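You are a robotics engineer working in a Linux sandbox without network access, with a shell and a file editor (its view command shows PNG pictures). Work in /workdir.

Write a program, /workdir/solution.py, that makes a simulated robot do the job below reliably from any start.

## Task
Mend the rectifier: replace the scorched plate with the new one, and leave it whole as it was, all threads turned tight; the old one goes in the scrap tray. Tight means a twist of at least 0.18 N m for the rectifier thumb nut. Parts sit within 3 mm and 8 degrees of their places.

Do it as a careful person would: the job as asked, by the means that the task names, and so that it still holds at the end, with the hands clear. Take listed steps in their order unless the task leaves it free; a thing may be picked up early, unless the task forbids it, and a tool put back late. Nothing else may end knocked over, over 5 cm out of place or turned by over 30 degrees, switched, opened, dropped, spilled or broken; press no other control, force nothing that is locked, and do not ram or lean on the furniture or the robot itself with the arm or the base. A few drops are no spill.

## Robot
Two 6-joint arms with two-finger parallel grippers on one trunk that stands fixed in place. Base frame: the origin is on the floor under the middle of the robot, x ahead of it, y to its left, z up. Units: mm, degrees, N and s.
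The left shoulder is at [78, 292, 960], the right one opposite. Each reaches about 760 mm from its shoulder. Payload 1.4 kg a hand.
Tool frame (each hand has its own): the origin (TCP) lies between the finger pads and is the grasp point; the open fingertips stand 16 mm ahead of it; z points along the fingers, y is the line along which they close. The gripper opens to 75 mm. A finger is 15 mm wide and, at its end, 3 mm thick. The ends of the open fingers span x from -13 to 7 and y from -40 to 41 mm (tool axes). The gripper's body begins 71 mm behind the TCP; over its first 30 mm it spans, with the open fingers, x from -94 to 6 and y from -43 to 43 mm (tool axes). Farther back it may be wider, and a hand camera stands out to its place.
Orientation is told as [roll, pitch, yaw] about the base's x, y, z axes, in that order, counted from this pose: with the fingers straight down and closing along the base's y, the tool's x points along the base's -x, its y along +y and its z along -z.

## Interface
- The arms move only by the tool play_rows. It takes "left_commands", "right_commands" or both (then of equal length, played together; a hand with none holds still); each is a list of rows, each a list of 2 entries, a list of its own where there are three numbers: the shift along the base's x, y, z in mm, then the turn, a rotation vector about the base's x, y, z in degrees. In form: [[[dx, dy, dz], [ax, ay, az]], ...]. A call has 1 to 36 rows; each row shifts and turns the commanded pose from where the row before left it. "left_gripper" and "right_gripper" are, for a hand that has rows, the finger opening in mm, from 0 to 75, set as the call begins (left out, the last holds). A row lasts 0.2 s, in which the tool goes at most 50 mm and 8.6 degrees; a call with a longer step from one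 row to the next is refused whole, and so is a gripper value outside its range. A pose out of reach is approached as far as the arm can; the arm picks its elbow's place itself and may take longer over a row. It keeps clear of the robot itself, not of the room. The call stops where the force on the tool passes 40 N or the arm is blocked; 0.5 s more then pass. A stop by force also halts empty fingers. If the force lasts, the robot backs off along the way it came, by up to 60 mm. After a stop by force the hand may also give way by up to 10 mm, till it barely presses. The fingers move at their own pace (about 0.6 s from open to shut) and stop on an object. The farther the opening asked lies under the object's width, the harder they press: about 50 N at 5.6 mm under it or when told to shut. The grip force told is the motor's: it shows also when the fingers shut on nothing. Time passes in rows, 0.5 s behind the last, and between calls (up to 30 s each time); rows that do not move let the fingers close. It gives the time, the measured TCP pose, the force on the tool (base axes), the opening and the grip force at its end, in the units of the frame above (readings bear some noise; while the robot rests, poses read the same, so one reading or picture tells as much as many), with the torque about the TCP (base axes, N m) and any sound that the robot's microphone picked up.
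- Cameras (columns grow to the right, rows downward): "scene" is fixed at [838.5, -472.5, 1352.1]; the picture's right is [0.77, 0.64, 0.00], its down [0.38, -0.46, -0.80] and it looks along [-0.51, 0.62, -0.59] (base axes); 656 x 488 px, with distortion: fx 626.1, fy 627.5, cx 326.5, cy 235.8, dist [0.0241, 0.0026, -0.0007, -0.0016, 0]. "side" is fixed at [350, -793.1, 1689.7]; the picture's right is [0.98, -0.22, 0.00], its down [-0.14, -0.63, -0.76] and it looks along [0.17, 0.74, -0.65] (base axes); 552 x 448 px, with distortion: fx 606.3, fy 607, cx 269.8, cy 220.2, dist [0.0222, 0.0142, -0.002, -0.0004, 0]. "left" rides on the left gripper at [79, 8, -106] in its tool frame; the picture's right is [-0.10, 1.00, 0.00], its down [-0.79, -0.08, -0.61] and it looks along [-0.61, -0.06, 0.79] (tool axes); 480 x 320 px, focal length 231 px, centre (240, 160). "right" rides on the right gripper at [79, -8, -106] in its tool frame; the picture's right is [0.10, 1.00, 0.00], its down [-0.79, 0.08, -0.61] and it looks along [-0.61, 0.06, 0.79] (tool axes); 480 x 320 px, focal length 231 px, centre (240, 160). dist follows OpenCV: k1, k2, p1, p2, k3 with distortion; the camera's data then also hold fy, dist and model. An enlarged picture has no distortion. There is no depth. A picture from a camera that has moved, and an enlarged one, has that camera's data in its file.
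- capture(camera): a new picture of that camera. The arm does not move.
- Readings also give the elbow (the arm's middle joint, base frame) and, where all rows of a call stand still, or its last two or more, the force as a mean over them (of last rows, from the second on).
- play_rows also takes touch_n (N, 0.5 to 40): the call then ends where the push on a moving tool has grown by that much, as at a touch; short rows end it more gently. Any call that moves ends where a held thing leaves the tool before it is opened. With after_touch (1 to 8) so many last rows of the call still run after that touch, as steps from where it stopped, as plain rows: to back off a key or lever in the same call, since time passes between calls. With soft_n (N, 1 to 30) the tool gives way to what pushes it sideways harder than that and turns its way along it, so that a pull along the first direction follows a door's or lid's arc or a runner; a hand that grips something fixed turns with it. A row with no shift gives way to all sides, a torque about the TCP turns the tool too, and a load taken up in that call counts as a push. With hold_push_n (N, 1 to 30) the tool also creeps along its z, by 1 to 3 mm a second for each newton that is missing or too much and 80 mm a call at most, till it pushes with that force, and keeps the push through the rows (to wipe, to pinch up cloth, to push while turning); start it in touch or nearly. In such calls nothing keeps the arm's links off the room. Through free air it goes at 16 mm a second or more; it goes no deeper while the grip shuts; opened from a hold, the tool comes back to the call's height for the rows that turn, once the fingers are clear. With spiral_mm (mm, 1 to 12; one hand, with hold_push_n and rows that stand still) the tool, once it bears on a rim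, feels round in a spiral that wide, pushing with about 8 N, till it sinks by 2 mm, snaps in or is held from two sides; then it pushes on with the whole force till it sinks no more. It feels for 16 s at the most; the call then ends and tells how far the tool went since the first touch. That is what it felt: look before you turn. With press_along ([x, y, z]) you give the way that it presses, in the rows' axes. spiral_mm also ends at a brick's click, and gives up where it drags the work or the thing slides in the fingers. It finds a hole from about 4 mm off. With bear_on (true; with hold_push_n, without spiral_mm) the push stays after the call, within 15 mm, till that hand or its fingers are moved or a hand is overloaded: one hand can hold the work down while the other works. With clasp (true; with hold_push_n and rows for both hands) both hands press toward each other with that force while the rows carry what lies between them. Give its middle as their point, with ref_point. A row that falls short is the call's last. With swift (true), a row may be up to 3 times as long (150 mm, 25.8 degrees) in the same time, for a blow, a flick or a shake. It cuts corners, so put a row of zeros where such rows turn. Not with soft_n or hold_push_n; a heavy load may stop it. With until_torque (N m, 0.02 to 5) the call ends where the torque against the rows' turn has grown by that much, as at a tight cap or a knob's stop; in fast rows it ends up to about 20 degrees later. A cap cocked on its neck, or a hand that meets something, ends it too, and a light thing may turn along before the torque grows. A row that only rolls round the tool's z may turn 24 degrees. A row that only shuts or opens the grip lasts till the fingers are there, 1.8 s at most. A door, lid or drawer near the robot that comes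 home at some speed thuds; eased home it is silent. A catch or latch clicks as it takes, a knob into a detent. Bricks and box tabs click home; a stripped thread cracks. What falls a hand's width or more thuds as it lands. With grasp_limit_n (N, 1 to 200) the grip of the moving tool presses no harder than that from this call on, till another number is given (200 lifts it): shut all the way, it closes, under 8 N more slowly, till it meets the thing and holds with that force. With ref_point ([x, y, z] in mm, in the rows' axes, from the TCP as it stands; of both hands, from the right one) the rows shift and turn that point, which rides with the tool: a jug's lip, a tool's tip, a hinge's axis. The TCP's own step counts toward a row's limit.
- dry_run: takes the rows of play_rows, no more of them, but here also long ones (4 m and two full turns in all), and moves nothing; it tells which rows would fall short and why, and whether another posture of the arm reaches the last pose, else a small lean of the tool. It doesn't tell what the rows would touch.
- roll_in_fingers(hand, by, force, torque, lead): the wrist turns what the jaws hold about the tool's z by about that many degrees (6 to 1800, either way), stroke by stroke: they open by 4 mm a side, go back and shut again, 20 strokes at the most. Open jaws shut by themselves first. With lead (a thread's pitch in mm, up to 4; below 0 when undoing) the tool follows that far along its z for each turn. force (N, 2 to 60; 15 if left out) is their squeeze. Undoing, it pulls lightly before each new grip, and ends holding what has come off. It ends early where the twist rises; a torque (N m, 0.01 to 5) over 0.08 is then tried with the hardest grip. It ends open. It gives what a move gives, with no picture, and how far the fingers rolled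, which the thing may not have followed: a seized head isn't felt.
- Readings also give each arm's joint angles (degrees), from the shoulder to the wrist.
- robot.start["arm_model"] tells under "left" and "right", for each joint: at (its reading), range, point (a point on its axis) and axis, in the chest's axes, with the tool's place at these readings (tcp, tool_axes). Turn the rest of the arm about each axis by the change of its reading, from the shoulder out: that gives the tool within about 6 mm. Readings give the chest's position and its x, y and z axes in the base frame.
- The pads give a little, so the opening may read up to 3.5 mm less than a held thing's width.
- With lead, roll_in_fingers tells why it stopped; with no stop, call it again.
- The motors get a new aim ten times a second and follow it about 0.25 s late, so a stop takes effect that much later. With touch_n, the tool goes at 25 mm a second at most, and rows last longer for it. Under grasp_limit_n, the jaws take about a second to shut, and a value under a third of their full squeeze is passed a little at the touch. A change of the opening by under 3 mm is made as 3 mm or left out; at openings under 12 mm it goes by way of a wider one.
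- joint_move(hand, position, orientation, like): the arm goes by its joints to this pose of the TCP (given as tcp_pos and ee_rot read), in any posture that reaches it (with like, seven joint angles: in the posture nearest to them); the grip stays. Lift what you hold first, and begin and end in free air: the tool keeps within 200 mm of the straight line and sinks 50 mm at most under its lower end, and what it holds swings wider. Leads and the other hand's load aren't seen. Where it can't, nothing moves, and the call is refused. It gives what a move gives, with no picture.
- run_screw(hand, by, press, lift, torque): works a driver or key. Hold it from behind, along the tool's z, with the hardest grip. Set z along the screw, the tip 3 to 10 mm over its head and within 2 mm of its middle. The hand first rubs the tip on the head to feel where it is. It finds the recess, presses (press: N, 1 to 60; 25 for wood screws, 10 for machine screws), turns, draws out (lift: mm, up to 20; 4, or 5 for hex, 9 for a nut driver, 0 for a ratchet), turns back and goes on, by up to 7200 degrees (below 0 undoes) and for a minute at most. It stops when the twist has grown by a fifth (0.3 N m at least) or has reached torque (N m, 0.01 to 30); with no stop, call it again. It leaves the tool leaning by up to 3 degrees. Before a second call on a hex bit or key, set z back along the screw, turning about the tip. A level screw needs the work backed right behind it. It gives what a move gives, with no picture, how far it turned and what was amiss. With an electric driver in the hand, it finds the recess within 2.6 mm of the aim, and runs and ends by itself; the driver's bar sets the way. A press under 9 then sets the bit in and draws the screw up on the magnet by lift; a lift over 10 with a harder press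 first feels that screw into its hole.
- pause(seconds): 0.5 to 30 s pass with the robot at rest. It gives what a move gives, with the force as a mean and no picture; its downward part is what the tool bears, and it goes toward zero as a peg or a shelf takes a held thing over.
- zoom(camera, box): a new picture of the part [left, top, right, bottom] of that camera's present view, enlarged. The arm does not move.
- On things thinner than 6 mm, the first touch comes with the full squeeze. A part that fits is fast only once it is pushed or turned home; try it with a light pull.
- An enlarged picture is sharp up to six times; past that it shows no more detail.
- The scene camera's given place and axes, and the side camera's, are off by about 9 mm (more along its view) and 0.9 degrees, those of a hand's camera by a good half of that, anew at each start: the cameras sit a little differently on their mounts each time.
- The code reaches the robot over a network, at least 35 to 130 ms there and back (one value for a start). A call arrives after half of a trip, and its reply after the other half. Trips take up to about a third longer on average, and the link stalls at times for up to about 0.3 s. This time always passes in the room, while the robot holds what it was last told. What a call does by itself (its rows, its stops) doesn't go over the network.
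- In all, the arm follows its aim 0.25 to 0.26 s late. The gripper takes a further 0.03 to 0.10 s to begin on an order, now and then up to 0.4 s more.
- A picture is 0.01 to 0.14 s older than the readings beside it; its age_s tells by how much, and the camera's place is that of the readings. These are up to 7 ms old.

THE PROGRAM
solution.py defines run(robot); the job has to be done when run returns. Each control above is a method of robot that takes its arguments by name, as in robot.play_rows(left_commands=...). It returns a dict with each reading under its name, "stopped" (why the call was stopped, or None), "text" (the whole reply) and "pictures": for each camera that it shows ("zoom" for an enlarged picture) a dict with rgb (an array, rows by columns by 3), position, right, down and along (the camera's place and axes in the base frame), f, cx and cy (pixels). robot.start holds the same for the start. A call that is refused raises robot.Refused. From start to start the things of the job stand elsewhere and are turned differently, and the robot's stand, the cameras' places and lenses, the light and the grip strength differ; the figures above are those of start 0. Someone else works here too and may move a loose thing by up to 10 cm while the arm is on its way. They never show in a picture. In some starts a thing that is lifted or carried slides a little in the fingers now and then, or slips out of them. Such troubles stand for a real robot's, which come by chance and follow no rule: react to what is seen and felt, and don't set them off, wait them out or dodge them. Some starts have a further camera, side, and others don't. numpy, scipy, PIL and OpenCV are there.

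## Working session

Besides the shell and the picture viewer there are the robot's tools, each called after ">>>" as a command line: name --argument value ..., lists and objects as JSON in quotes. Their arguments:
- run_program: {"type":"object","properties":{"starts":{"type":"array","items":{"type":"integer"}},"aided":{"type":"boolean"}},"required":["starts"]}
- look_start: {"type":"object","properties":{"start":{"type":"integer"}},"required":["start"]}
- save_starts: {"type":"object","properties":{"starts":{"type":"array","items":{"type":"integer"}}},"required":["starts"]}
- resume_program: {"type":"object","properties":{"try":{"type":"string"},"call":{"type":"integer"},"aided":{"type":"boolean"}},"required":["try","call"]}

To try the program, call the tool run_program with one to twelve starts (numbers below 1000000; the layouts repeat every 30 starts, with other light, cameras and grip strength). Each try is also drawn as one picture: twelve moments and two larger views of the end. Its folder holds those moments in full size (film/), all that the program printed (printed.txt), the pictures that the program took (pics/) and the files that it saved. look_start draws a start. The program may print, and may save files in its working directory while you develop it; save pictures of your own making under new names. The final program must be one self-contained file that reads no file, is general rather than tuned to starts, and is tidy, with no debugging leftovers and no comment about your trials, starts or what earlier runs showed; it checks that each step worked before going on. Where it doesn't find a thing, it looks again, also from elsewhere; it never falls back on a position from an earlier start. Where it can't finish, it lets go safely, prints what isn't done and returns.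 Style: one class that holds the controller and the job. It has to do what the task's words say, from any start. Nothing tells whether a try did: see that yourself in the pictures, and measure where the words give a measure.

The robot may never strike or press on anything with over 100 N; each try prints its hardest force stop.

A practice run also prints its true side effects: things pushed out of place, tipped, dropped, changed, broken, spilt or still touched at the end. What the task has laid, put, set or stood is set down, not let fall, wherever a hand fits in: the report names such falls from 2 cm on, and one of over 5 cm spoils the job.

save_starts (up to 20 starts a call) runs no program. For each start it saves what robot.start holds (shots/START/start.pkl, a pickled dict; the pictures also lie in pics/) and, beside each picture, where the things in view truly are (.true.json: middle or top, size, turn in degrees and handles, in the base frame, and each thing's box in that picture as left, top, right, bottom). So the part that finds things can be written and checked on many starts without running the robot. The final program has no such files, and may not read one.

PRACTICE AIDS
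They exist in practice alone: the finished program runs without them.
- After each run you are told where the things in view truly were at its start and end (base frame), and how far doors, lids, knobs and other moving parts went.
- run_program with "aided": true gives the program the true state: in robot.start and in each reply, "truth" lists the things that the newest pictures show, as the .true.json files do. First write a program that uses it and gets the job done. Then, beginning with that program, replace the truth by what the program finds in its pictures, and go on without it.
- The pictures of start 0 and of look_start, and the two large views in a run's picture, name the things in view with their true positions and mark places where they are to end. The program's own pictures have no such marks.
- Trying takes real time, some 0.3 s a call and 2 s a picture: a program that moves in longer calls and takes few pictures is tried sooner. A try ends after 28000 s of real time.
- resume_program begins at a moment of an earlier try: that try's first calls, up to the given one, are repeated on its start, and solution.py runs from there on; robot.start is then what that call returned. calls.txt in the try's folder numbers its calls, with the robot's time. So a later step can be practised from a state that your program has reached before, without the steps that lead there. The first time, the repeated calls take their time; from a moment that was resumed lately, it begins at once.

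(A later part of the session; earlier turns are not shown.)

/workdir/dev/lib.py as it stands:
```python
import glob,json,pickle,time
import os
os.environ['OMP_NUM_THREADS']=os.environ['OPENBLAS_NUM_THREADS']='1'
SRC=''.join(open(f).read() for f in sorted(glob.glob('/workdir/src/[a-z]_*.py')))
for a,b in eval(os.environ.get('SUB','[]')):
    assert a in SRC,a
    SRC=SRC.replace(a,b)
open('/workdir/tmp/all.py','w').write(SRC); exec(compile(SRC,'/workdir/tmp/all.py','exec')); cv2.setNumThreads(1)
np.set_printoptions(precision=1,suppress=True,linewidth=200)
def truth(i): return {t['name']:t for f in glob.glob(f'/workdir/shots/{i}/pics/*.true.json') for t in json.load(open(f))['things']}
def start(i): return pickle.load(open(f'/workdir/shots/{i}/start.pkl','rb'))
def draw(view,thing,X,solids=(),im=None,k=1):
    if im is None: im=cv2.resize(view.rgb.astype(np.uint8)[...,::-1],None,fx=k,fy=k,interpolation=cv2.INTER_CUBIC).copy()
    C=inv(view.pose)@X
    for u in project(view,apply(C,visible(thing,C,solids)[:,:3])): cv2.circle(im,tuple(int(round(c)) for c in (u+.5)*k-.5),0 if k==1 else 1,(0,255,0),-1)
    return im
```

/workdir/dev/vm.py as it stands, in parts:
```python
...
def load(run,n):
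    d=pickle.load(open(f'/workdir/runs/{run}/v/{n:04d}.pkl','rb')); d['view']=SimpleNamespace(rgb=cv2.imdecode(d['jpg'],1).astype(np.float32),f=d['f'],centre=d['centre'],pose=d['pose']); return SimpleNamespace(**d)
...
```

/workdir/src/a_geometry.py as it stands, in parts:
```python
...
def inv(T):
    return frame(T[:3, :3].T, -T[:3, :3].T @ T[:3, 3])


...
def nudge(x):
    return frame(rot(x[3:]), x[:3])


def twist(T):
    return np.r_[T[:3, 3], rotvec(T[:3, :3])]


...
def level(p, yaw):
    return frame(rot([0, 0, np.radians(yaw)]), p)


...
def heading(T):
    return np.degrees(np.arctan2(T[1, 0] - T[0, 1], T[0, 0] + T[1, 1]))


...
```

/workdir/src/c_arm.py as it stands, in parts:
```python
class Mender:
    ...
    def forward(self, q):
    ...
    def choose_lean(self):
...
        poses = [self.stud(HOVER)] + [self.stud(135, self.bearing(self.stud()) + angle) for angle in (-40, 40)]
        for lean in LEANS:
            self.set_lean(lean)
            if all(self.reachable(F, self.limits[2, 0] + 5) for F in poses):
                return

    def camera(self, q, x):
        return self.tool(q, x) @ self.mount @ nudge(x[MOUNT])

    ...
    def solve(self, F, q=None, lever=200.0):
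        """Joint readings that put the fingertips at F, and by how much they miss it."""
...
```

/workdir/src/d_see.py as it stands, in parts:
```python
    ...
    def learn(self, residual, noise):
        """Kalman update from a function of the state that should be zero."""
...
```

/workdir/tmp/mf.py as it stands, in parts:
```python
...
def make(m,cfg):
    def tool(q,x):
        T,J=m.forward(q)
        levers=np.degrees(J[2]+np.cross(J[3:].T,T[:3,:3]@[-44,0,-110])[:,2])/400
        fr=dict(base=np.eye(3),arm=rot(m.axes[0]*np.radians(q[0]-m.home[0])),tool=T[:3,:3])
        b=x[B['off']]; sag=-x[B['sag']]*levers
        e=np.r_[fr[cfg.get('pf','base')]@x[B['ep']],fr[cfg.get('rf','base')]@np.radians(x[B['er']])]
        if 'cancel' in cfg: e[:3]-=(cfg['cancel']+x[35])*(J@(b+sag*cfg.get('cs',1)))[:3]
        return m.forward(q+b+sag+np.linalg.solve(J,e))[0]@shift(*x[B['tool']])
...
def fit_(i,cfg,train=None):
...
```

```bash
cd /workdir; cat > tmp/kf.py <<'E'
import sys; sys.path.insert(0,'/workdir/dev')
from lib import *
np.set_printoptions(precision=1)
for i in (4,7,10,13,15,20,22,24,28):
    s=start(i); m=Mender(SimpleNamespace(start=s,Refused=KeyError)); D=pickle.load(open(f'/workdir/tmp/cal_{i}.pkl','rb')); m.mount=D[0]['mount']
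    S=[d for d in D if d['tag']=='stack']; out=f'{i:2d} '
    for n,d in enumerate([S[k] for k in (9,15,2,7,5,12,0)]):
        m.q=d['q']; X=m.camera(m.q,m.x)@d['seen']
        if n==0: m.x[STUD]=X[:3,3]-[0,0,88]; raw=m.x[STUD]-(d['X'][:3,3]-[0,0,88])
        yaw=heading(X)
        m.learn(lambda x:twist(inv(d['seen'])@inv(m.camera(m.q,x))@level(x[STUD]+[0,0,88],yaw)),np.linalg.inv(d['H'])+np.diag([.9,.9,.9,.005,.005,1])**2)
        if n in(0,6): out+=(f'raw {raw} ' if n==0 else '')+f"stud err {m.x[STUD]-(d['X'][:3,3]-[0,0,88])} lim {m.limits[2,0]} "
    for t in('stack','new'):
        E=np.array([(m.camera(d['q'],m.x)@d['seen']-d['X'])[:3,3] for d in D if d['tag']==t]); out+=f' {t} {E.mean(0)} sd {E.std(0)}'
    m.yaw=-45; m.choose_lean(); print(out,'off',m.x[OFFSET][3:],'lean',round(np.degrees(np.arcsin(abs(m.tips[0,2])))))
E
python tmp/kf.py
```

```text
 4 raw [-8.  -5.4 -1.1] stud err [-5.6  4.1 -4.1] lim 31.0 stud err [ 0.5 -2.1 -6.5] lim 28.0  stack [ 0.3 -2.3 -6.4] sd [0.5 0.6 0.5] new [-1. -3. -5.] sd [0.3 0.9 0.3] off [ 1.6  2.7 -4.1] lean 20
 7 raw [  3.8 -10.2   3.6] stud err [ 2.   1.9 -4.8] lim 41.0 stud err [-0.8 -1.9 -3.7] lim 40.0  stack [-0.8 -2.1 -3.6] sd [0.4 0.9 0.4] new [-0.9 -2.7 -2.6] sd [0.3 0.9 0.3] off [ 3.6  3.1 -2.2] lean 20
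10 raw [  1.9 -14.9   3.2] stud err [ 2.3 -6.6 -2.5] lim 34.0 stud err [-2.4 -5.1 -3.9] lim 33.0  stack [-2.7 -5.2 -3.8] sd [0.5 0.6 0.5] new [-4.  -6.3 -2.9] sd [0.3 0.9 0.2] off [2.6 3.2 0.5] lean 20
13 raw [-15.   11.7 -19.3] stud err [-3.8  6.9 -0.4] lim 45.0 stud err [ 1.2  5.  -1.7] lim 53.0  stack [ 1.   4.9 -1.7] sd [0.5 0.7 0.4] new [ 0.1  5.8 -0.7] sd [0.7 0.9 0.2] off [-6.6  0.2 -1.7] lean 20
15 raw [-17.6   1.8  -2.2] stud err [-14.7   4.9   0.9] lim 25.0 stud err [ 0.7 -1.1 -5.4] lim 25.0  stack [ 0.7 -1.4 -5.3] sd [0.4 0.8 0.4] new [ 0.7 -0.2 -4.3] sd [0.2 0.6 0.2] off [-0.4  0.7 -2.3] lean 20
20 raw [-4.7  4.6 -6.5] stud err [-2.4 -3.   0.5] lim 32.0 stud err [ 0.6 -0.1 -3.6] lim 28.0  stack [ 0.4 -0.2 -3.5] sd [0.3 0.8 0.4] new [ 0.4  2.6 -2.4] sd [0.5 0.4 0.2] off [-2.7 -1.9  2.5] lean 20
22 raw [-19.3   9.5 -21.4] stud err [-3.6  5.9  0.6] lim 50.0 stud err [ 0.8  4.2 -2.4] lim 58.0  stack [ 0.7  3.9 -2.3] sd [0.5 0.5 0.7] new [-1.   2.5 -2.2] sd [0.4 0.5 0.4] off [-6.8  2.1  0.2] lean 32
24 raw [  2.5  -3.6 -13.8] stud err [  3.8   1.1 -16.5] lim 25.0 stud err [ -1.3  -1.4 -10. ] lim 25.0  stack [ -1.5  -1.5 -10. ] sd [0.7 0.7 0.6] new [-1.5 -0.6 -8.5] sd [0.5 1.1 0.3] off [ 0.2  0.3 -2.9] lean 20
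28 raw [ 5.7 -2.3 -4.5] stud err [ 3.3 -2.1 -8.3] lim 25.0 stud err [ 0.2 -1.6 -3.9] lim 25.0  stack [ 0.1 -1.8 -3.8] sd [0.3 0.9 0.5] new [-1.  -1.4 -2.6] sd [0.2 0.7 0.3] off [ 0.9 -0.5  0.3] lean 20
```

```bash
cd /workdir; cat > tmp/w.py <<'E'
import sys; sys.path.insert(0,'/workdir/dev')
from lib import *
m=Mender(SimpleNamespace(start=start(22),Refused=KeyError)); print(m.pivots, np.array(start(22)['arm_model']['left']['range']))
for ep in ([-26.8,3.8,6.4],[16,-7,2.3]):
  for q1 in (72,90,105):
    print(ep,q1); prev=None
    for e in (90,75,65,55,50,45,40,35,30,25):
        q=np.array([10,q1-e/2,e,60,90,0.]); J=m.forward(q)[1]; w=np.linalg.solve(J,np.r_[ep,0,0,0]); T=m.forward(q+w)[0]; Jt=np.array([(m.forward(q+d+np.linalg.solve(m.forward(q+d)[1],np.r_[ep,0,0,0]))[0]-T)[:3,3] for d in [np.array([0,-.05,.1,-.05,0,0])]])[0]
        print('  ',e,w[1:4],'true',round(e+w[2],1),'gain',round(np.linalg.norm(Jt)/np.linalg.norm(J[:3]@[0,-.05,.1,-.05,0,0]),2),end=';')
    print()
E
python tmp/w.py
```

```text
[[  60.   300.1  919.2]
 [  79.9  297.9  960.1]
 [  81.5  297.7 1224.1]
 [ 332.2  269.9 1226.3]
 [ 370.4  265.7 1151.8]
 [ 330.5  269.7 1117.1]] [[-148.  173.]
 [ -88.  118.]
 [   0.    0.]
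 [   2.  175.]
 [ -88.   88.]
 [   2.  178.]
 [-118.  118.]]
[-26.8, 3.8, 6.4] 72
   90 [-6.2  7.7 -1.5] true 97.7 gain 0.99;   75 [-6.8  9.4 -2.6] true 84.4 gain 0.98;   65 [-7.5 11.1 -3.6] true 76.1 gain 0.96;   55 [-8.7 13.7 -5. ] true 68.7 gain 0.9;   50 [-9.6 15.5 -5.9] true 65.5 gain 0.83;   45 [-10.7  17.9  -7.2] true 62.9 gain 0.69;   40 [-12.4  21.3  -8.9] true 61.3 gain 0.38;   35 [-14.8  26.2 -11.5] true 61.2 gain 0.49;   30 [-18.6  34.2 -15.6] true 64.2 gain 3.22;   25 [-26.   49.4 -23.3] true 74.4 gain 16.69;
[-26.8, 3.8, 6.4] 90
   90 [-5.9  9.3 -3.4] true 99.3 gain 0.99;   75 [-6.8 11.3 -4.5] true 86.3 gain 0.97;   65 [-7.7 13.3 -5.6] true 78.3 gain 0.94;   55 [-9.1 16.4 -7.2] true 71.4 gain 0.85;   50 [-10.2  18.6  -8.4] true 68.6 gain 0.75;   45 [-11.6  21.5  -9.9] true 66.5 gain 0.55;   40 [-13.5  25.5 -11.9] true 65.5 gain 0.14;   35 [-16.4  31.4 -15. ] true 66.4 gain 1.09;   30 [-21.1  40.9 -19.9] true 70.9 gain 4.96;   25 [-29.9  59.  -29.1] true 84.0 gain 23.83;
[-26.8, 3.8, 6.4] 105
   90 [-5.2  9.9 -4.7] true 99.9 gain 0.98;   75 [-6.2 12.1 -5.8] true 87.1 gain 0.96;   65 [-7.2 14.2 -7. ] true 79.2 gain 0.93;   55 [-8.8 17.4 -8.6] true 72.4 gain 0.83;   50 [-9.9 19.7 -9.8] true 69.7 gain 0.72;   45 [-11.4  22.8 -11.4] true 67.8 gain 0.5;   40 [-13.5  27.1 -13.5] true 67.1 gain 0.1;   35 [-16.6  33.3 -16.8] true 68.3 gain 1.34;   30 [-21.5  43.5 -21.9] true 73.5 gain 5.69;   25 [-30.9  62.7 -31.8] true 87.7 gain 26.78;
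[16, -7, 2.3] 72
   90 [ 3.6 -5.9  2.3] true 84.1 gain 1.0;   75 [ 4.1 -7.1  3. ] true 67.9 gain 0.99;   65 [ 4.7 -8.4  3.7] true 56.6 gain 0.97;   55 [  5.6 -10.3   4.7] true 44.7 gain 0.94;   50 [  6.3 -11.7   5.4] true 38.3 gain 0.9;   45 [  7.2 -13.5   6.3] true 31.5 gain 0.82;   40 [  8.4 -16.    7.6] true 24.0 gain 0.64;   35 [ 10.2 -19.7   9.5] true 15.3 gain 0.19;   30 [ 13.1 -25.7  12.6] true 4.3 gain 1.45;   25 [ 18.7 -37.   18.4] true -12.0 gain 9.33;
[16, -7, 2.3] 90
   90 [ 3.  -6.2  3.2] true 83.8 gain 0.99;   75 [ 3.6 -7.5  3.9] true 67.5 gain 0.99;   65 [ 4.3 -8.8  4.5] true 56.2 gain 0.97;   55 [  5.2 -10.8   5.6] true 44.2 gain 0.93;   50 [  5.9 -12.2   6.3] true 37.8 gain 0.89;   45 [  6.9 -14.1   7.2] true 30.9 gain 0.8;   40 [  8.2 -16.7   8.6] true 23.3 gain 0.6;   35 [ 10.  -20.6  10.6] true 14.4 gain 0.14;   30 [ 13.1 -26.9  13.8] true 3.1 gain 1.69;   25 [ 18.9 -38.8  19.9] true -13.8 gain 10.31;
[16, -7, 2.3] 105
   90 [ 2.3 -6.   3.7] true 84.0 gain 0.99;   75 [ 2.9 -7.2  4.3] true 67.8 gain 0.99;   65 [ 3.6 -8.5  4.9] true 56.5 gain 0.97;   55 [  4.5 -10.4   5.9] true 44.6 gain 0.94;   50 [  5.2 -11.8   6.6] true 38.2 gain 0.9;   45 [  6.1 -13.6   7.5] true 31.4 gain 0.82;   40 [  7.4 -16.1   8.8] true 23.9 gain 0.63;   35 [  9.2 -19.9  10.7] true 15.1 gain 0.19;   30 [ 12.1 -25.9  13.8] true 4.1 gain 1.5;   25 [ 17.7 -37.3  19.6] true -12.3 gain 9.49;
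```

```bash
cd /workdir; cat > tmp/mf4.py <<'E'
import sys; sys.path.insert(0,'/workdir/tmp')
from mf import *
np.set_printoptions(precision=1)
cfg=dict(off=[1.5,1.5,1.5,3,3,3],ep=15,sag=.3,sag0=[0,.7,0,1.9,2.4,0])
x,ev,E=fit_(22,cfg); m=Mender(SimpleNamespace(start=start(22))); tool=make(m,cfg); mount=pickle.load(open('/workdir/tmp/cal_22.pkl','rb'))[0]['mount']
for tag,q,qt in pickle.load(open('/workdir/tmp/pe_22.pkl','rb')):
    if '+2' in tag or '+5' in tag:
        C=m.forward(qt)[0]@mount; P=tool(q,x)@mount@nudge(x[:6]); X=level((548,209,828),-45); print(tag,q[2].round(),(P@inv(C)@X-X)[:3,3])
E
python tmp/mf4.py
```

```text
start+5 82.0 [ 0.5 -0.7 -2.2]
e52+2 52.0 [ 0.   0.  -1.3]
e44+2 43.0 [-0.7  0.5 -2.2]
e38+2 35.0 [-2.1  0.7 -2.5]
e33+2 33.0 [-0.1  0.1 -1.5]
e28+2 24.0 [-22.7   5.  -13.5]
e24+2 22.0 [-43.9   9.7 -24.1]
back+2 87.0 [-0.1  0.9 -1.9]
```

```bash
cd /workdir && ls && wc -l src/*.py && cat src/a_geometry.py src/c_arm.py
```

```text
__pycache__
dev
mk.sh
mont.py
pics
runs
shots
solution.py
src
start0
summ.py
summ.txt
tmp
  172 src/a_geometry.py
  192 src/b_vision.py
  294 src/c_arm.py
  277 src/d_see.py
  452 src/e_job.py
 1387 total
"""Replace the scorched plate of a rectifier stack, with the left arm and its hand camera."""
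from contextlib import suppress
from itertools import product
from types import SimpleNamespace

import cv2
import numpy as np
from scipy.ndimage import maximum_filter1d
from scipy.spatial.transform import Rotation

JOINTS = [0, 1, 3, 4, 5, 6]
FRICTION = np.array([0.35, 1.2, 0.8, 0.7, 0.8, 0.7])
RUN_UP = np.array([0.4, -0.7, 1.2, -0.7, 0.9, 0.8])
LEANS = (20, 23, 26, 29, 32, 35)
DOWN = np.diag([-1.0, 1.0, -1.0])
MOUNT, OFFSET, SAG, SHIFT, STUD = slice(0, 6), slice(6, 12), slice(12, 18), slice(18, 21), slice(21, 24)
BLUE, RED = (-1, 0, 1), (1, -1, 0)
SIDES = np.array([[1., 0, 0], [0, 1, 0], [-1, 0, 0], [0, -1, 0]])
BENCH = 740.0
STAND_FRONT, STAND_TOP = 170.0, 885.0
BLOCK, BLOCK_TOP = (50, 40), 24.0
REST_TOP, TRAY_FLOOR = 16.0, 4.0
STUD_TIP = 137.0
HOVER = 155.0
THREAD = 6.0
MARGINS = ((12, 50), (8, 40), (4, 30))
NUT_ROOM = (2.5, 2.5, 2.2)
PRESS = 12.0
TWIST = 0.37


def rot(v):
    return cv2.Rodrigues(np.array(v, float))[0]


def rotvec(R):
    return Rotation.from_matrix(R).as_rotvec()


def frame(R=None, p=(0, 0, 0)):
    T = np.eye(4)
    T[:3, 3] = p
    if R is not None:
        T[:3, :3] = R
    return T


def inv(T):
    return frame(T[:3, :3].T, -T[:3, :3].T @ T[:3, 3])


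def apply(T, points):
    return np.asarray(points, float) @ T[:3, :3].T + T[:3, 3]


def nudge(x):
    return frame(rot(x[3:]), x[:3])


def twist(T):
    return np.r_[T[:3, 3], rotvec(T[:3, :3])]


def shift(x=0.0, y=0.0, z=0.0):
    return frame(p=(x, y, z))


def level(p, yaw):
    return frame(rot([0, 0, np.radians(yaw)]), p)


def turn(angle):
    return level((0, 0, 0), angle)


def pitch(angle):
    return frame(rot([0, np.radians(angle), 0]))


def roll(angle):
    return frame(rot([np.radians(angle), 0, 0]))


def spins(period, droop=0.0):
    """Turns in small steps through one period of a thing's symmetry."""
    return [turn(angle) @ roll(droop) for angle in np.arange(0, period or 1, 7.5)]


def heading(T):
    return np.degrees(np.arctan2(T[1, 0] - T[0, 1], T[0, 0] + T[1, 1]))


def wrap(angle, period=360.0):
    return (angle + period / 2) % period - period / 2


def apart(A, B):
    return np.hypot(*(A - B)[:2, 3])


def alike(A, B):
    d = twist(inv(A) @ B)
    return np.linalg.norm(d[:3]) < 15 and np.linalg.norm(d[3:]) < np.radians(20)


def between(A, B, t):
    R = rot(t * rotvec(B[:3, :3] @ A[:3, :3].T)) @ A[:3, :3]
    return frame(R, A[:3, 3] + t * (B[:3, 3] - A[:3, 3]))


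def eased(n):
    """n fractions that rise to 1, gently at both ends."""
    speed = np.minimum(np.minimum(np.arange(1, n + 1), np.arange(n, 0, -1)), 3.0)
    return np.cumsum(speed) / speed.sum()


def read_tool(reply):
    R = Rotation.from_euler('xyz', reply['left_ee_rot'], degrees=True).as_matrix()
    return frame(R @ DOWN, reply['left_tcp_pos'])


def told_pose(picture):
    axes = np.array([picture['right'], picture['down'], picture['along']]).T
    return frame(Rotation.from_matrix(axes).as_matrix(), picture['position'])


def leg(A, B, pace=30.0):
    """Poses from A to B, at most pace mm and 6 degrees apart."""
    d = twist(inv(A) @ B)
    n = 2 + int(max(np.linalg.norm(d[:3]) / pace, np.degrees(np.linalg.norm(d[3:])) / 6))
    return [between(A, B, t) for t in eased(n)]


# Points on the hand, in the tool frame. A finger is a wedge; its y counts outward from its pad.
APEX = (5.7, 0, 15)
FINGER = [(x, y, 16 - 62 * t) for t in np.linspace(0, 1, 12) for y in (0, 3 + 24 * t)
          for x in np.linspace(6, -7 - 87 * t, 2 + int(7 * t))]
BODY = [*product(range(-94, 7, 14), range(-42, 43, 14), [-62]), *product(range(-94, 7, 14), (-58, 58), [-101]),
        *[(x, y, z) for y in (-17, -4, 8, 20, 33)
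          for x, z in ((18, -100), (32, -100), (47, -109), (62, -118), (79, -106), (96, -93), (110, -111))]]


def make_view(picture, pose):
    return SimpleNamespace(rgb=picture['rgb'].astype(np.float32), f=picture['f'], pose=pose,
                           centre=np.array([picture['cx'], picture['cy']]) - 0.5)


def project(view, points):
    return view.centre + view.f * points[..., :2] / np.maximum(points[..., 2:], 1.0)


def in_picture(view, uv, margin=2):
    size = np.array(view.rgb.shape[1::-1])
    return np.all((uv > margin) & (uv < size - 1 - margin), axis=-1)


def sample(image, uv):
    return cv2.remap(image, uv.astype(np.float32), None, cv2.INTER_LINEAR, borderMode=cv2.BORDER_REPLICATE)


def hidden(points, eye, solids):
    out = np.zeros(len(points), bool)
    ray = eye - points
    for (x, y), half, low, high in solids:
        for z in np.linspace(low, high, 2 + int((high - low) / 1.5)):
            t = (z - points[:, 2]) / ray[:, 2]
            d = points[:, :2] + t[:, None] * ray[:, :2] - (x, y)
            inside = np.hypot(*d.T) < half if np.isscalar(half) else np.all(abs(d) < half, axis=1)
            out |= inside & (t > 2e-3)
    return out


class Mender:
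    def __init__(self, robot):
        self.robot = robot
        start = robot.start
        model = start['arm_model']['left']
        chest = np.array(start['chest position'])
        self.home = np.array(model['at'])[JOINTS]
        self.limits = np.array(model['range'])[JOINTS] + [2.0, -2.0]
        self.limits[2, 0] = 25.0
        self.pivots = np.array(model['point'])[JOINTS] + chest
        self.axes = np.array(model['axis'])[JOINTS]
        self.axes /= np.linalg.norm(self.axes, axis=1)[:, None]
        self.home_tool = frame(Rotation.from_matrix(np.array(model['tool_axes']).T).as_matrix(), model['tcp'] + chest)
        self.mount = inv(read_tool(start)) @ told_pose(start['pictures']['left'])
        self.focal = start['pictures']['left']['f']
        self.home_jacobian = self.forward(self.home)[1]
        self.set_lean(LEANS[0])

        # Estimated together: camera mount, joint offsets, joint sag, tool shift and the foot of the stud.
        self.x = np.zeros(24)
        self.x[OFFSET] = [0.3, -1.0, 0.5, 0, 0, 0]
        self.x[SAG] = [0, 0.7, 0, 1.9, 2.4, 0]
        self.x[STUD] = [480, 120, BENCH]
        self.cov = np.diag(np.repeat([5, 12, 0.012, 0.5, 3.5, 0.3, 4, 50], [2, 1, 3, 3, 3, 6, 3, 3]) ** 2)
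        self.fix = np.eye(4)
        self.yaw, self.calibrated = 0.0, False
        self.take(start)
        self.command = self.aim = self.home

        self.stack = make_stack()
        self.lug, self.nut = self.stack[-4], self.stack[-1]
        self.new = make_thing('new plate', 'plate', 25, grip=1.8, tint=BLUE)
        self.tray = make_thing('scrap tray', 'tray', 55, height=22, tint=RED)
        self.things = self.stack + [self.new, self.tray]
        self.whole, self.spots, self.tried = list(self.stack), [], []
        self.old = self.rest = self.part = self.askew = self.load = self.held = None
        self.tight, self.troubles = False, 0

    # ---- kinematics

    def forward(self, q):
        T, axes, pivots = np.eye(4), [], []
        for axis, pivot, angle in zip(self.axes, self.pivots, np.radians(q - self.home)):
            axes.append(T[:3, :3] @ axis)
            pivots.append(apply(T, pivot))
            R = rot(axis * angle)
            T = T @ frame(R, pivot - R @ pivot)
        T = T @ self.home_tool
        return T, np.radians(np.hstack([np.cross(axes, T[:3, 3] - pivots), axes]).T)

    def warp(self, J, x):
        """The joint errors that shift the tool alike in all postures; they grow fast as the elbow straightens."""
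        return np.linalg.solve(J, np.r_[x[SHIFT] - self.home_jacobian[:3] @ x[OFFSET], 0, 0, 0])

    def tool(self, q, x):
        T, J = self.forward(q)
        levers = np.degrees(J[2] + np.cross(J[3:].T, T[:3, :3] @ [-44, 0, -110])[:, 2]) / 400
        return self.forward(q + x[OFFSET] - x[SAG] * levers + self.warp(J, x))[0]

    def limit_elbow(self):
        """Keep the elbow out of the range where its reading no longer tells where the hand is."""
        for self.limits[2, 0] in range(25, 60):
            J = self.forward(np.array([self.q[0], 72 - self.limits[2, 0] / 2, self.limits[2, 0], 60, 90, 0]))[1]
            if abs(self.warp(J, self.x)).max() < 14:
                return

    def set_lean(self, lean):
        """Set up the frame between the fingertips, which is level when the hand leans forward by this angle."""
        self.tips = frame((rot([0, -np.radians(lean), 0]) @ DOWN).T, APEX)
        self.finger, self.body = apply(inv(self.tips), FINGER), apply(inv(self.tips), BODY)

    def choose_lean(self):
        """Lean the hand no more than it takes to work over the stud with some reach to spare."""
        poses = [self.stud(HOVER)] + [self.stud(135, self.bearing(self.stud()) + angle) for angle in (-40, 40)]
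        for lean in LEANS:
            self.set_lean(lean)
            if all(self.reachable(F, self.limits[2, 0] + 5) for F in poses):
                return

    def camera(self, q, x):
        return self.tool(q, x) @ self.mount @ nudge(x[MOUNT])

    def tip(self):
        return self.fix @ self.tool(self.q, self.x) @ self.tips

    def eye(self):
        return self.fix @ self.camera(self.q, self.x)

    def stud(self, z=0.0, yaw=None):
        return level(self.x[STUD] + [0, 0, z], self.yaw if yaw is None else yaw)

    def on_bench(self, X, yaw):
        return level(np.r_[X[:2, 3], self.x[STUD][2]], yaw)

    def above_bench(self, X):
        return X[2, 3] - self.x[STUD][2]

    def bearing(self, X):
        x, y, _ = X[:3, 3] - self.pivots[0]
        return np.degrees(np.arctan2(y, x))

    def distance(self, X):
        return np.hypot(*(X[:2, 3] - self.pivots[0, :2]))

    def solve(self, F, q=None, lever=200.0):
        """Joint readings that put the fingertips at F, and by how much they miss it."""
        goal = inv(self.fix) @ F @ inv(self.tips)
        q = self.aim if q is None else q
        weight = np.repeat([1, lever], 3)
        for _ in range(30):
            T = self.tool(q, self.x)
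            error = weight * np.r_[goal[:3, 3] - T[:3, 3], rotvec(goal[:3, :3] @ T[:3, :3].T)]
            J = weight[:, None] * self.forward(q)[1]
            step = np.linalg.solve(J.T @ J + 1e-3 * np.eye(6), J.T @ error)
            J = J * (np.clip(q + 1e-3 * np.sign(step), *self.limits.T) != q)
            step = np.linalg.solve(J.T @ J + 1e-3 * np.eye(6), J.T @ error)
            q, before = np.clip(q + step / max(1, abs(step).max() / 15), *self.limits.T), q
            if abs(q - before).max() < 0.02:
                break
        return q, np.linalg.norm(error)

    def clear_of_robot(self, F):
        """Whether the hand, with its fingertips at F, keeps off the robot's stand and shoulder."""
        points = apply(F, self.body)
        off_stand = (points[:, 0] > STAND_FRONT) | (points[:, 2] > STAND_TOP)
        return np.all(off_stand & (np.linalg.norm(points - self.pivots[1], axis=1) > 70))

    def reachable(self, F, elbow=0.0):
        """Whether the fingertips can get to F, with the elbow bent by that much at least."""
        if abs(wrap(heading(F) - self.bearing(F))) > 100 or not self.clear_of_robot(F):
            return False
        q, error = self.solve(F)
        return error < 1 and q[2] > elbow

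    def first_in_reach(self, poses):
        return next(filter(self.reachable, poses), None)

    def obstacles(self, spare):
        """Boxes round all that is known to stand on the bench, as pose, half sizes and height."""
        stud, tray = self.stud(), self.tray.place
        boxes = [(stud, BLOCK, BLOCK_TOP), (stud, (8, 8), STUD_TIP), (stud @ self.lug.middle, self.lug.half, 40),
                 (stud @ shift(y=190), (400, 100), 95)]
        if tray is not None:
            boxes += [(tray @ turn(angle) @ shift(54), (2, 55), 22) for angle in (0, 90, 180, 270)]
        if self.rest is not None:
            boxes.append((self.rest, (30, 30), REST_TOP - 3))
        for part in self.things[:-1]:
            X = self.stud(part.foot) if self.on_stud(part) else part.place
            if X is not None and part is not spare and part is not self.load:
                boxes.append((X @ part.middle, part.half, part.height))
        return boxes

    def lack(self, F, beside=12.0, above=11.0, gaps=(0, 40, 75), spare=None):
        """How much higher than at F the hand and its load have to be to keep these margins from all obstacles."""
        points = [self.body - [0, 0, 5]]
        points += [(self.finger + [0, gap / 2, 0]) * [1, side, 1] for gap in gaps for side in (-1, 1)]
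        if self.load:
            corners = [(x, y, 0) for x, y in product(*np.linspace(-self.load.half, self.load.half, 5).T)]
            points.append(apply(self.held @ self.load.middle, corners))
        points = apply(F, np.vstack(points))
        lack = self.x[STUD][2] - points[:len(BODY), 2].min()
        for X, half, height in self.obstacles(spare):
            local = apply(inv(X), points)
            inside = np.all(abs(local[:, :2]) < np.add(half, beside), axis=1)
            lack = np.max(height + above - local[inside, 2], initial=lack)
        return lack

    # ---- motion

    def take(self, reply):
        """Keep a reply; the pose reading refines the joint readings, which come rounded."""
        self.reply = reply
        self.gap = reply['left_finger_gap']
        q = np.array(reply['left_joint angles'])[JOINTS]
        (T, J), read = self.forward(q), read_tool(reply)
        weight = 1 / np.array([.15, .15, .15, .001, .001, .001])
        error = weight * np.r_[read[:3, 3] - T[:3, 3], rotvec(read[:3, :3] @ T[:3, :3].T)]
        J = weight[:, None] * J
        self.q = q + np.linalg.solve(J.T @ J + np.eye(6) / 0.04 ** 2, J.T @ error)

    def play(self, commands, **options):
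        """Send joint commands as rows, slowly enough for the warp to keep up. An unasked stop is raised."""
        rows, ends = [], []
        for q in commands:
            before = ends[-1] if ends else self.command
            (A, JA), (B, JB) = self.forward(before), self.forward(q)
            angle = np.degrees(np.linalg.norm(rotvec(B[:3, :3] @ A[:3, :3].T)))
            n = 1 + int(max(np.linalg.norm(B[:3, 3] - A[:3, 3]) / 45, angle / (25 if options.get('swift') else 8.4),
                            abs(self.warp(JB, self.x) - self.warp(JA, self.x)).max()))
            for k in range(1, n + 1):
                ends.append(before + (q - before) * k / n)
                B = self.forward(ends[-1])[0]
                rows.append([list(B[:3, 3] - A[:3, 3]), list(np.degrees(rotvec(B[:3, :3] @ A[:3, :3].T)))])
                A = B
        for k in range(0, len(rows), 36):
            self.take(self.robot.play_rows(left_commands=rows[k:k + 36], **options))
            self.command = ends[k:k + 36][-1]
            stopped = self.reply['stopped']
            if stopped or abs(self.q - self.command).max() > 8:
                self.command = self.aim = self.q
                if stopped and 'until_torque' in options:
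                    return
                raise RuntimeError(stopped or 'the arm fell short')

    def follow(self, frames, wait=0, **options):
        """Pass through the poses, each joint leading by its friction; wait rows let the fingers move first."""
        path = [self.aim]
        for F in frames:
            q, error = self.solve(F, path[-1])
            if error > 3:
                q, error = self.solve(F, q, lever=25.0)
            if error > 12:
                raise RuntimeError('a pose is out of reach')
            path.append(q)
        path[0] = self.q
        leads = FRICTION * np.clip(np.diff(path, axis=0) / 0.06, -1, 1)
        commands = [self.command] * wait + list(path[1:] + leads)
        self.aim = path[-1]
        self.play(commands + [commands[-1], self.aim], **options)

    def glide(self, F, pace=30.0, **options):
        self.follow(leg(self.tip(), F, pace), **options)

    def travel(self, F, **options):
        """Straight up, across above whatever is in the way, and straight down to F."""
        A = self.tip()
        cruise = self.x[STUD][2] + 55
        ends = [shift(z=max(0, cruise - X[2, 3])) @ X for X in (A, F)]
        track = [between(*ends, t) for t in np.linspace(0, 1, 41)]
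        length = apart(A, F) + 1e-6
        z = np.array([X[2, 3] + max(0, self.lack(X) + min(6, length / 5)) for X in track])
        z = maximum_filter1d(z, 1 + 2 * min(int(1200 / length), 40), mode='nearest')
        z = np.maximum(z, np.minimum(np.maximum.accumulate(z), np.maximum.accumulate(z[::-1])[::-1]))
        track = [shift(z=height - X[2, 3]) @ X for X, height in zip(track, z)]
        steps = [twist(inv(X) @ Y) for X, Y in zip(track, track[1:])]
        rows = np.cumsum([1e-6] + [max(np.linalg.norm(d[:3]) / 25, np.linalg.norm(d[3:]) / 0.1) for d in steps])
        places = np.interp(eased(2 + int(rows[-1])) * rows[-1], rows, np.arange(41))
        frames = [between(track[min(int(u), 39)], track[min(int(u), 39) + 1], u - min(int(u), 39)) for u in places]
        rise = leg(A, track[0], 20) if track[0][2, 3] > A[2, 3] + 3 else []
        sink = leg(track[-1], F, 15) if track[-1][2, 3] > F[2, 3] else []
        self.follow(rise + frames + sink, **options)
        if abs(self.q - self.aim).max() > 2.5:
            self.restate_aim()

    def restate_aim(self):
        """Give the aim as an absolute pose, since rows that fall short or drift leave the command off it."""
        T, like = self.forward(self.aim)[0], np.insert(self.aim, 2, 0.0)
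        angles = Rotation.from_matrix(T[:3, :3] @ DOWN).as_euler('xyz', degrees=True)
        with suppress(self.robot.Refused):
            self.take(self.robot.joint_move(hand='left', position=list(T[:3, 3]), orientation=list(angles),
                                            like=list(like)))
            self.command = self.aim
            if self.reply['stopped']:
                self.command = self.aim = self.q
                raise RuntimeError(self.reply['stopped'])

    def near(self, F, room):
        error = twist(inv(F) @ self.tip())
        return np.all(abs(error[:3]) < room) and np.linalg.norm(error[3:]) < 0.07

    def settle(self, F, room):
        """Come to rest near F, running each joint up to its aim from one side and learning the command's offset."""
        lead, learnt = FRICTION * np.sign(RUN_UP), 0.0
        self.aim = aim = self.solve(F)[0]
        for k in range(12):
            ramp = [aim - lead + RUN_UP * t for t in (0.65, 0.3, 0, 0)]
            self.play([aim + RUN_UP + lead] * 3 + ramp + [aim])
            step = np.clip(learnt + (self.q - aim) * max(0.75 / (1 + k / 2), 0.3), -2.0, 2.0) - learnt
            self.command, learnt = self.command + step, learnt + step
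            if self.near(F, room):
                return
        self.command = self.command - learnt
        raise RuntimeError('the hand does not come to rest at its place')

    def reach(self, F, room, pace=8.0):
        if not self.near(F, room):
            self.glide(F, pace)
        if not self.near(F, room):
            self.settle(F, room)

    def fingers(self, gap, **options):
        self.play([self.command], left_gripper=gap, **options)

    def clear_right_arm(self):
        start = self.robot.start
        pivot = np.add(start['arm_model']['right']['point'][0], start['chest position'])
        arm = np.array(self.reply['right_tcp_pos']) - pivot
        angles = eased(18) * (-50 - np.degrees(np.arctan2(arm[1], arm[0])))
        places = [apply(turn(angle), arm) for angle in np.r_[0, angles]]
        rows = [[list(d), [0, 0, a]] for d, a in zip(np.diff(places, axis=0), np.diff(angles, prepend=0))]
        self.take(self.robot.play_rows(right_commands=rows))
        if self.reply['stopped']:
            raise RuntimeError(self.reply['stopped'])
```

```bash
cd /workdir && cat src/d_see.py
```

```text
    # ---- seeing

    def picture(self, X, half):
        """An enlarged picture that shows about half mm all round the origin of X."""
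        p = apply(inv(self.eye()), X[:3, 3])
        h = int(np.clip(half * self.focal / max(p[2], 1), 26, 160)) // 2 * 2
        size = np.array([1.5 * h, h])
        middle = np.clip([240, 160] + self.focal * p[:2] / max(p[2], 1), size, [480, 320] - size).round()
        reply = self.robot.zoom(camera='left', box=[int(u) for u in np.r_[middle - size, middle + size]])
        return make_view(reply['pictures']['zoom'], self.eye())

    def learn(self, residual, noise):
        """Kalman update from a function of the state that should be zero."""
        x = self.x
        for _ in range(2):
            r = residual(x)
            J = np.array([(residual(x + 1e-4 * e) - r) / 1e-4 for e in np.eye(len(x))]).T
            gain = self.cov @ J.T @ np.linalg.inv(J @ self.cov @ J.T + noise)
            x = self.x - gain @ (r + J @ (self.x - x))
        self.x = x
        self.cov = self.cov - gain @ J @ self.cov
        self.limit_elbow()

    def calibrate_fingers(self):
        """Find both fingertips in the picture, at two openings, and learn where the camera sits."""
        middles = []
        for gap in (60, 30):
            self.fingers(gap)
            view = self.picture(self.tip(), gap / 3 + 16)
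            half = self.gap / 2 + 1.63
            tips = apply(inv(view.pose) @ self.tip(), [[0, -half, 0], [0, half, 0]])
            rays = [np.r_[(finger_apex(view, project(view, p), view.f / p[2]) - view.centre) / view.f, 1] for p in tips]
            depths = np.linalg.lstsq(np.c_[-rays[0], rays[1]], tips[1] - tips[0], rcond=None)[0]
            middles.append((depths[0] * rays[0] + depths[1] * rays[1]) / 2)
        if np.linalg.norm(middles[0] - middles[1]) > 2.5:
            return False
        seen = 0.75 * middles[0] + 0.25 * middles[1]
        self.learn(lambda x: apply(self.mount @ nudge(x[MOUNT]), seen) - APEX, 0.05 ** 2 * np.eye(3))
        return True

    def on_stud(self, part):
        return any(other is part for other in self.stack)

    def top_plate(self):
        return [part for part in self.stack if part.shape == 'plate'][-1]

    def locate_top_plate(self, view, guess, half):
        """The uppermost plate's pose and information matrix, or None. It is scorched if its frame is not blue."""
        plate, lifts = self.top_plate(), np.linspace(-0.4, 0.4, 5) * half
        known, rim = plate.tint, np.vstack([line(n * 22.5 + [0, 0, 5], n, 20)[:, :3] for n in SIDES])
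        for plate.tint in (BLUE, None) if known and not plate.moved and half < 20 else (known,):
            quality, X, H = locate(view, plate, guess, half, (20, 20, 0.1), lifts, solids=covering(self.stack, plate))
            if quality > 0.58 if plate.tint else quality > 0.66 and colour_share(view, X, rim, BLUE, 0.4) < 0.2:
                return X, H
        plate.tint = known
        return None

    def sight_stack(self, half=4.0):
        """Measure the stud by the uppermost plate on it, and return the picture."""
        plate = self.top_plate()
        self.fix = np.eye(4)
        for reach in (half, 16):
            view = self.picture(self.stud(plate.foot + 14), 36 + reach)
            found = self.locate_top_plate(view, self.stud(plate.foot), reach)
            if found:
                break
        else:
            raise RuntimeError('the stack is not where it was')
        X, H = found
        seen, yaw = inv(view.pose) @ X, heading(X)

        def residual(x):
            return twist(inv(seen) @ inv(self.camera(self.q, x)) @ level(x[STUD] + [0, 0, plate.foot], yaw))

        local = np.diag([0.9, 0.9, 0.9, 0.005, 0.005, 1.0]) ** 2
        noise = np.linalg.inv(H) + local
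        self.cov[STUD, STUD] += np.diag([1, 1, 0]) * (self.calibrated * max(1, apart(X, self.stud()) / 3)) ** 2
        self.learn(residual, noise)
        error = local @ np.linalg.solve(noise, residual(self.x))
        self.fix = shift(*apply(turn(yaw), error[:3]))
        view.pose = self.eye()
        if not plate.moved:
            self.yaw += wrap(heading(view.pose @ seen) - self.yaw, 90)
        return view

    def stack_guesses(self):
        plate = self.top_plate()
        middle = self.stud(plate.foot, 0)
        for camera in ('scene', 'side'):
            if camera in self.robot.start['pictures']:
                picture = self.robot.capture(camera=camera)['pictures'][camera]
                view, avoid = make_view(picture, told_pose(picture)), []
                for _ in range(2):
                    X = search(view, plate, middle, 260, spins(90), covering(self.stack, plate), avoid)[1]
                    avoid.append((X[:3, 3], 50))
                    yield X
        for x, y in product((0, -110), (0, -110, 110)):
            yield shift(x, y) @ middle

    def spot_top_plate(self, guess):
        """Look round a guess from well above, and once more if the top plate shows only far off the middle."""
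        foot = self.top_plate().foot
        for _ in range(2):
            guess = level(np.r_[guess[:2, 3], BENCH + foot], self.bearing(guess))
            vantage = self.first_in_reach(guess @ shift(-back, 0, 200 - foot) for back in (70, 100, 130, 160))
            if vantage is None:
                return None
            self.travel(vantage)
            found = self.locate_top_plate(self.picture(guess, 90), guess, 80)
            if not found or abs(found[0] - guess)[2, 3] > 50:
                return None
            if apart(found[0], guess) < 45:
                break
            guess = found[0]
        return found[0]

    def find_stack(self):
        """Try likely places till the top plate shows at its height; the red lug tells the stack's front."""
        for guess in self.stack_guesses():
            X, before = self.spot_top_plate(guess), (self.x.copy(), self.cov.copy(), self.yaw)
            if X is None:
                continue
            self.x[STUD] = X[:3, 3] - [0, 0, self.top_plate().foot]
            self.cov[STUD, STUD] += 50 ** 2 * np.eye(3)
            self.yaw += wrap(heading(X) - self.yaw, 90)
            with suppress(RuntimeError):
                view = self.sight_stack(12)
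                if abs(self.x[STUD][2] - BENCH) < 20:
                    break
            self.x, self.cov, self.yaw = before
            self.fix = np.eye(4)
        else:
            raise RuntimeError('the rectifier was not found')
        if self.on_stud(self.lug):
            self.yaw += max((0, 90, 180, -90), key=lambda angle: self.lug_match(view, self.yaw + angle))
        if self.load is None:
            self.choose_lean()

    def lug_match(self, view, yaw):
        X, solids = self.stud(self.lug.foot, yaw), covering(self.stack, self.lug)
        shown = len(visible(self.lug, inv(view.pose) @ X, solids))
        return search(view, self.lug, X, 1, solids=solids)[0] * shown + 20 * red_sleeve(view, X)

    def over_stack(self, offset, z, yaw=None, **options):
        """Bring a point of the hand above the stud and measure the stack, which may have been moved."""
        self.travel(self.stud(z, yaw) @ offset, **options)
        try:
            return self.sight_stack()
        except RuntimeError:
            self.find_stack()
            self.travel(self.stud(z, yaw) @ offset)
            return self.sight_stack(12)

    def see_on_stud(self, view, part):
        """The level pose of a part anywhere between its seat and the stud's tip, or None. A free lug droops."""
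        solids, matches = covering(self.stack, part), []
        turns = spins(part.period, part.droop * all(other.foot <= part.foot for other in self.stack))
        for z in np.arange(part.foot, STUD_TIP, 3.0):
            quality, X, _ = locate(view, part, self.stud(z), 1, (0.7, 3, 0.03), turns=turns, solids=solids)
            if quality > 0.55 and apart(X, self.stud()) < 3 and self.above_bench(X) > part.foot - 3:
                matches.append((quality, z, X))
        if not matches:
            return None
        X = max(matches)[2]
        return self.stud(self.above_bench(X), self.yaw + wrap(heading(X) - self.yaw, part.period or 1e-9))

    def see_top_part(self, view):
        """The pose of the uppermost part, from this picture or else from a new one."""
        X = self.see_on_stud(view, self.stack[-1])
        X = self.see_on_stud(self.sight_stack(), self.stack[-1]) if X is None else X
        if X is None:
            raise RuntimeError(f'the {self.stack[-1].name} does not show on the stud')
        return X

    def see_load(self):
        """Measure how the load sits between the fingers."""
        load, guess = self.load, self.tip() @ self.held
        for half in (7, 10):
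            view = self.picture(guess @ load.middle @ shift(z=5), load.span + 7 + half)
            quality, X, _ = locate(view, load, guess, half, (8, 2.5, 0.04, 0.02), (-3, 0, 3), spins(0))
            slide = twist(inv(self.tip()) @ X @ load.grip)
            if quality > 0.55 and np.linalg.norm(slide[:3]) < 7 and np.linalg.norm(slide[3:]) < 0.12:
                self.held = inv(self.tip()) @ X
                return
        raise RuntimeError(f'the {load.name} has shifted in the fingers')

    def lookalikes(self, thing):
        """Circles round the known things that this one could be mistaken for, and round the back of the bench."""
        known = [(other.place[:3, 3], other.radius) for other in self.things if other.place is not None
                 and other is not thing and other is not self.tray and thing.tint in (None, other.tint)]
        if self.rest is not None and not thing.tint:
            known.append((self.rest[:3, 3], 30))
        return known + [(self.x[STUD], 25), (apply(self.stud(), (0, 1095, 0)), 1000)]

    def floor(self, thing, X):
        """The height of what a thing at X lies on: the block, the plate rest, the tray or else the bench."""
        floors = [(self.stud(), BLOCK, BLOCK_TOP), (self.rest, 30, REST_TOP), (self.tray.place, 52, TRAY_FLOOR)]
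        if thing is self.new and not thing.moved and self.above_bench(X) > REST_TOP / 2:
            return REST_TOP
        return max((height for Y, half, height in floors if Y is not None and thing is not self.tray
                    and np.all(abs(inv(Y) @ X)[:2, 3] < half)), default=0.0)

    def see_on_bench(self, thing, guess, half, lifts, least, avoid=()):
        """Look for a thing within half mm of a guess; if it is there, its place is renewed."""
        view = self.picture(guess @ shift(z=5), min(half + thing.span + 6, 120))
        quality, X, _ = locate(view, thing, guess, half, (20, 4, 0.02), lifts, avoid=[*self.lookalikes(thing), *avoid])
        ray, floor = view.pose[:3, 3] - X[:3, 3], self.floor(thing, X)
        error = self.above_bench(X) - floor
        if quality < least - 0.12 * (thing is self.tray) or abs(error) > 4 + np.linalg.norm(ray) / 25:
            return False
        if thing is self.lug and red_sleeve(view, X) < 0.5:
            return False
        yaw = self.yaw if thing.last is None else heading(thing.last)
        yaw += wrap(heading(X) - yaw, thing.period or 1e-9)
        thing.place = thing.last = level(X[:3, 3] - 0.6 * error * ray / ray[2], yaw)
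        if thing is self.new and floor == REST_TOP:
            self.rest = self.on_bench(thing.place, yaw)
        return True

    def see_near(self, thing, half=20, least=0.5):
        """Look for a thing at its place, and then again farther round it."""
        guess, lifts = thing.place, (-6, 0, 6)
        return self.see_on_bench(thing, guess, half, lifts, least) or self.see_on_bench(thing, guess, 60, lifts, 0.6)

    def look_closely(self, thing, least):
        """Go as near to a thing's place as the surroundings allow and look for it."""
        X = level(thing.place[:3, 3], self.bearing(thing.place))
        vantages = [X @ shift(-back, 0, 45) for back in (25, 60, 100, 140)] + [X @ shift(10, 0, 70) @ pitch(20)]
        vantage = self.first_in_reach(shift(z=max(0, self.lack(F))) @ F for F in vantages)
        if vantage is None:
            return False
        self.travel(vantage)
        return self.see_near(thing, 30, least)

    def vantages(self):
        """Poses that show the whole bench between them; its near side takes a steeper view."""
        yaw = self.bearing(self.stud())
        poses = [self.stud(HOVER + 5, yaw) @ shift(x, y) for x, y in
                 ((-140, 0), (0, 0), (-130, -130), (0, -130), (-60, 70))]
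        for angle in (25, 0, -25):
            ray = level(np.r_[self.pivots[0, :2], self.x[STUD][2] + HOVER], yaw + angle)
            poses.append(self.first_in_reach(ray @ shift(d) @ pitch(20) for d in range(200, 340, 20)))
        return [F for F in poses if F is not None and self.reachable(F)]

    def find(self, thing):
        """Search the bench from several sides, beginning where the thing was last seen."""
        last, mistaken = self.stud() if thing.last is None else thing.last, []
        vantages = sorted(self.vantages(), key=lambda F: apart(F @ shift(110), last))
        for least, vantage in product((0.6, 0.5), vantages):
            self.travel(vantage)
            below = self.on_bench(vantage, heading(vantage))
            guesses = [below @ shift(x, y) for x, y in product((30, 190), (0, -160, 160))]
            for guess in sorted(guesses, key=lambda X: apart(X, last)):
                if self.see_on_bench(thing, guess, 100, (-8, 0, 8, 16, 24), least, mistaken):
                    if self.look_closely(thing, least):
                        return
                    mistaken.append((thing.place[:3, 3], 15))
                    thing.place = None
                    self.travel(vantage)
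        thing.place = None
        raise RuntimeError(f'the {thing.name} was not found')

    def map_bench(self):
        """List the bare spots in front of the rectifier with the room round each, the handiest first."""
        vantages = list(filter(self.reachable, [self.stud(HOVER) @ shift(x, -100) for x in range(-240, 1, 30)]))
        if not vantages:
            raise RuntimeError('the bench is out of reach')
        bare = False
        for vantage in vantages[::3]:
            self.travel(vantage, left_gripper=75)
            grid, shown = bare_bench(self.picture(vantage @ shift(120, 0, -HOVER), 300), self.stud())
            bare = bare | shown
        rooms = 2 * cv2.distanceTransform(np.uint8(bare), cv2.DIST_L2, 5)
        spots = [(self.stud() @ shift(x, y), room) for (x, y), room in
                 zip(grid[::4, ::4].reshape(-1, 2), rooms[::4, ::4].ravel()) if y < -40 and room > 20]
        self.spots = sorted(spots, key=lambda spot:
                            apart(spot[0], self.stud()) + max(450, self.distance(spot[0])) + 2 * max(0, 40 - spot[1]))
```

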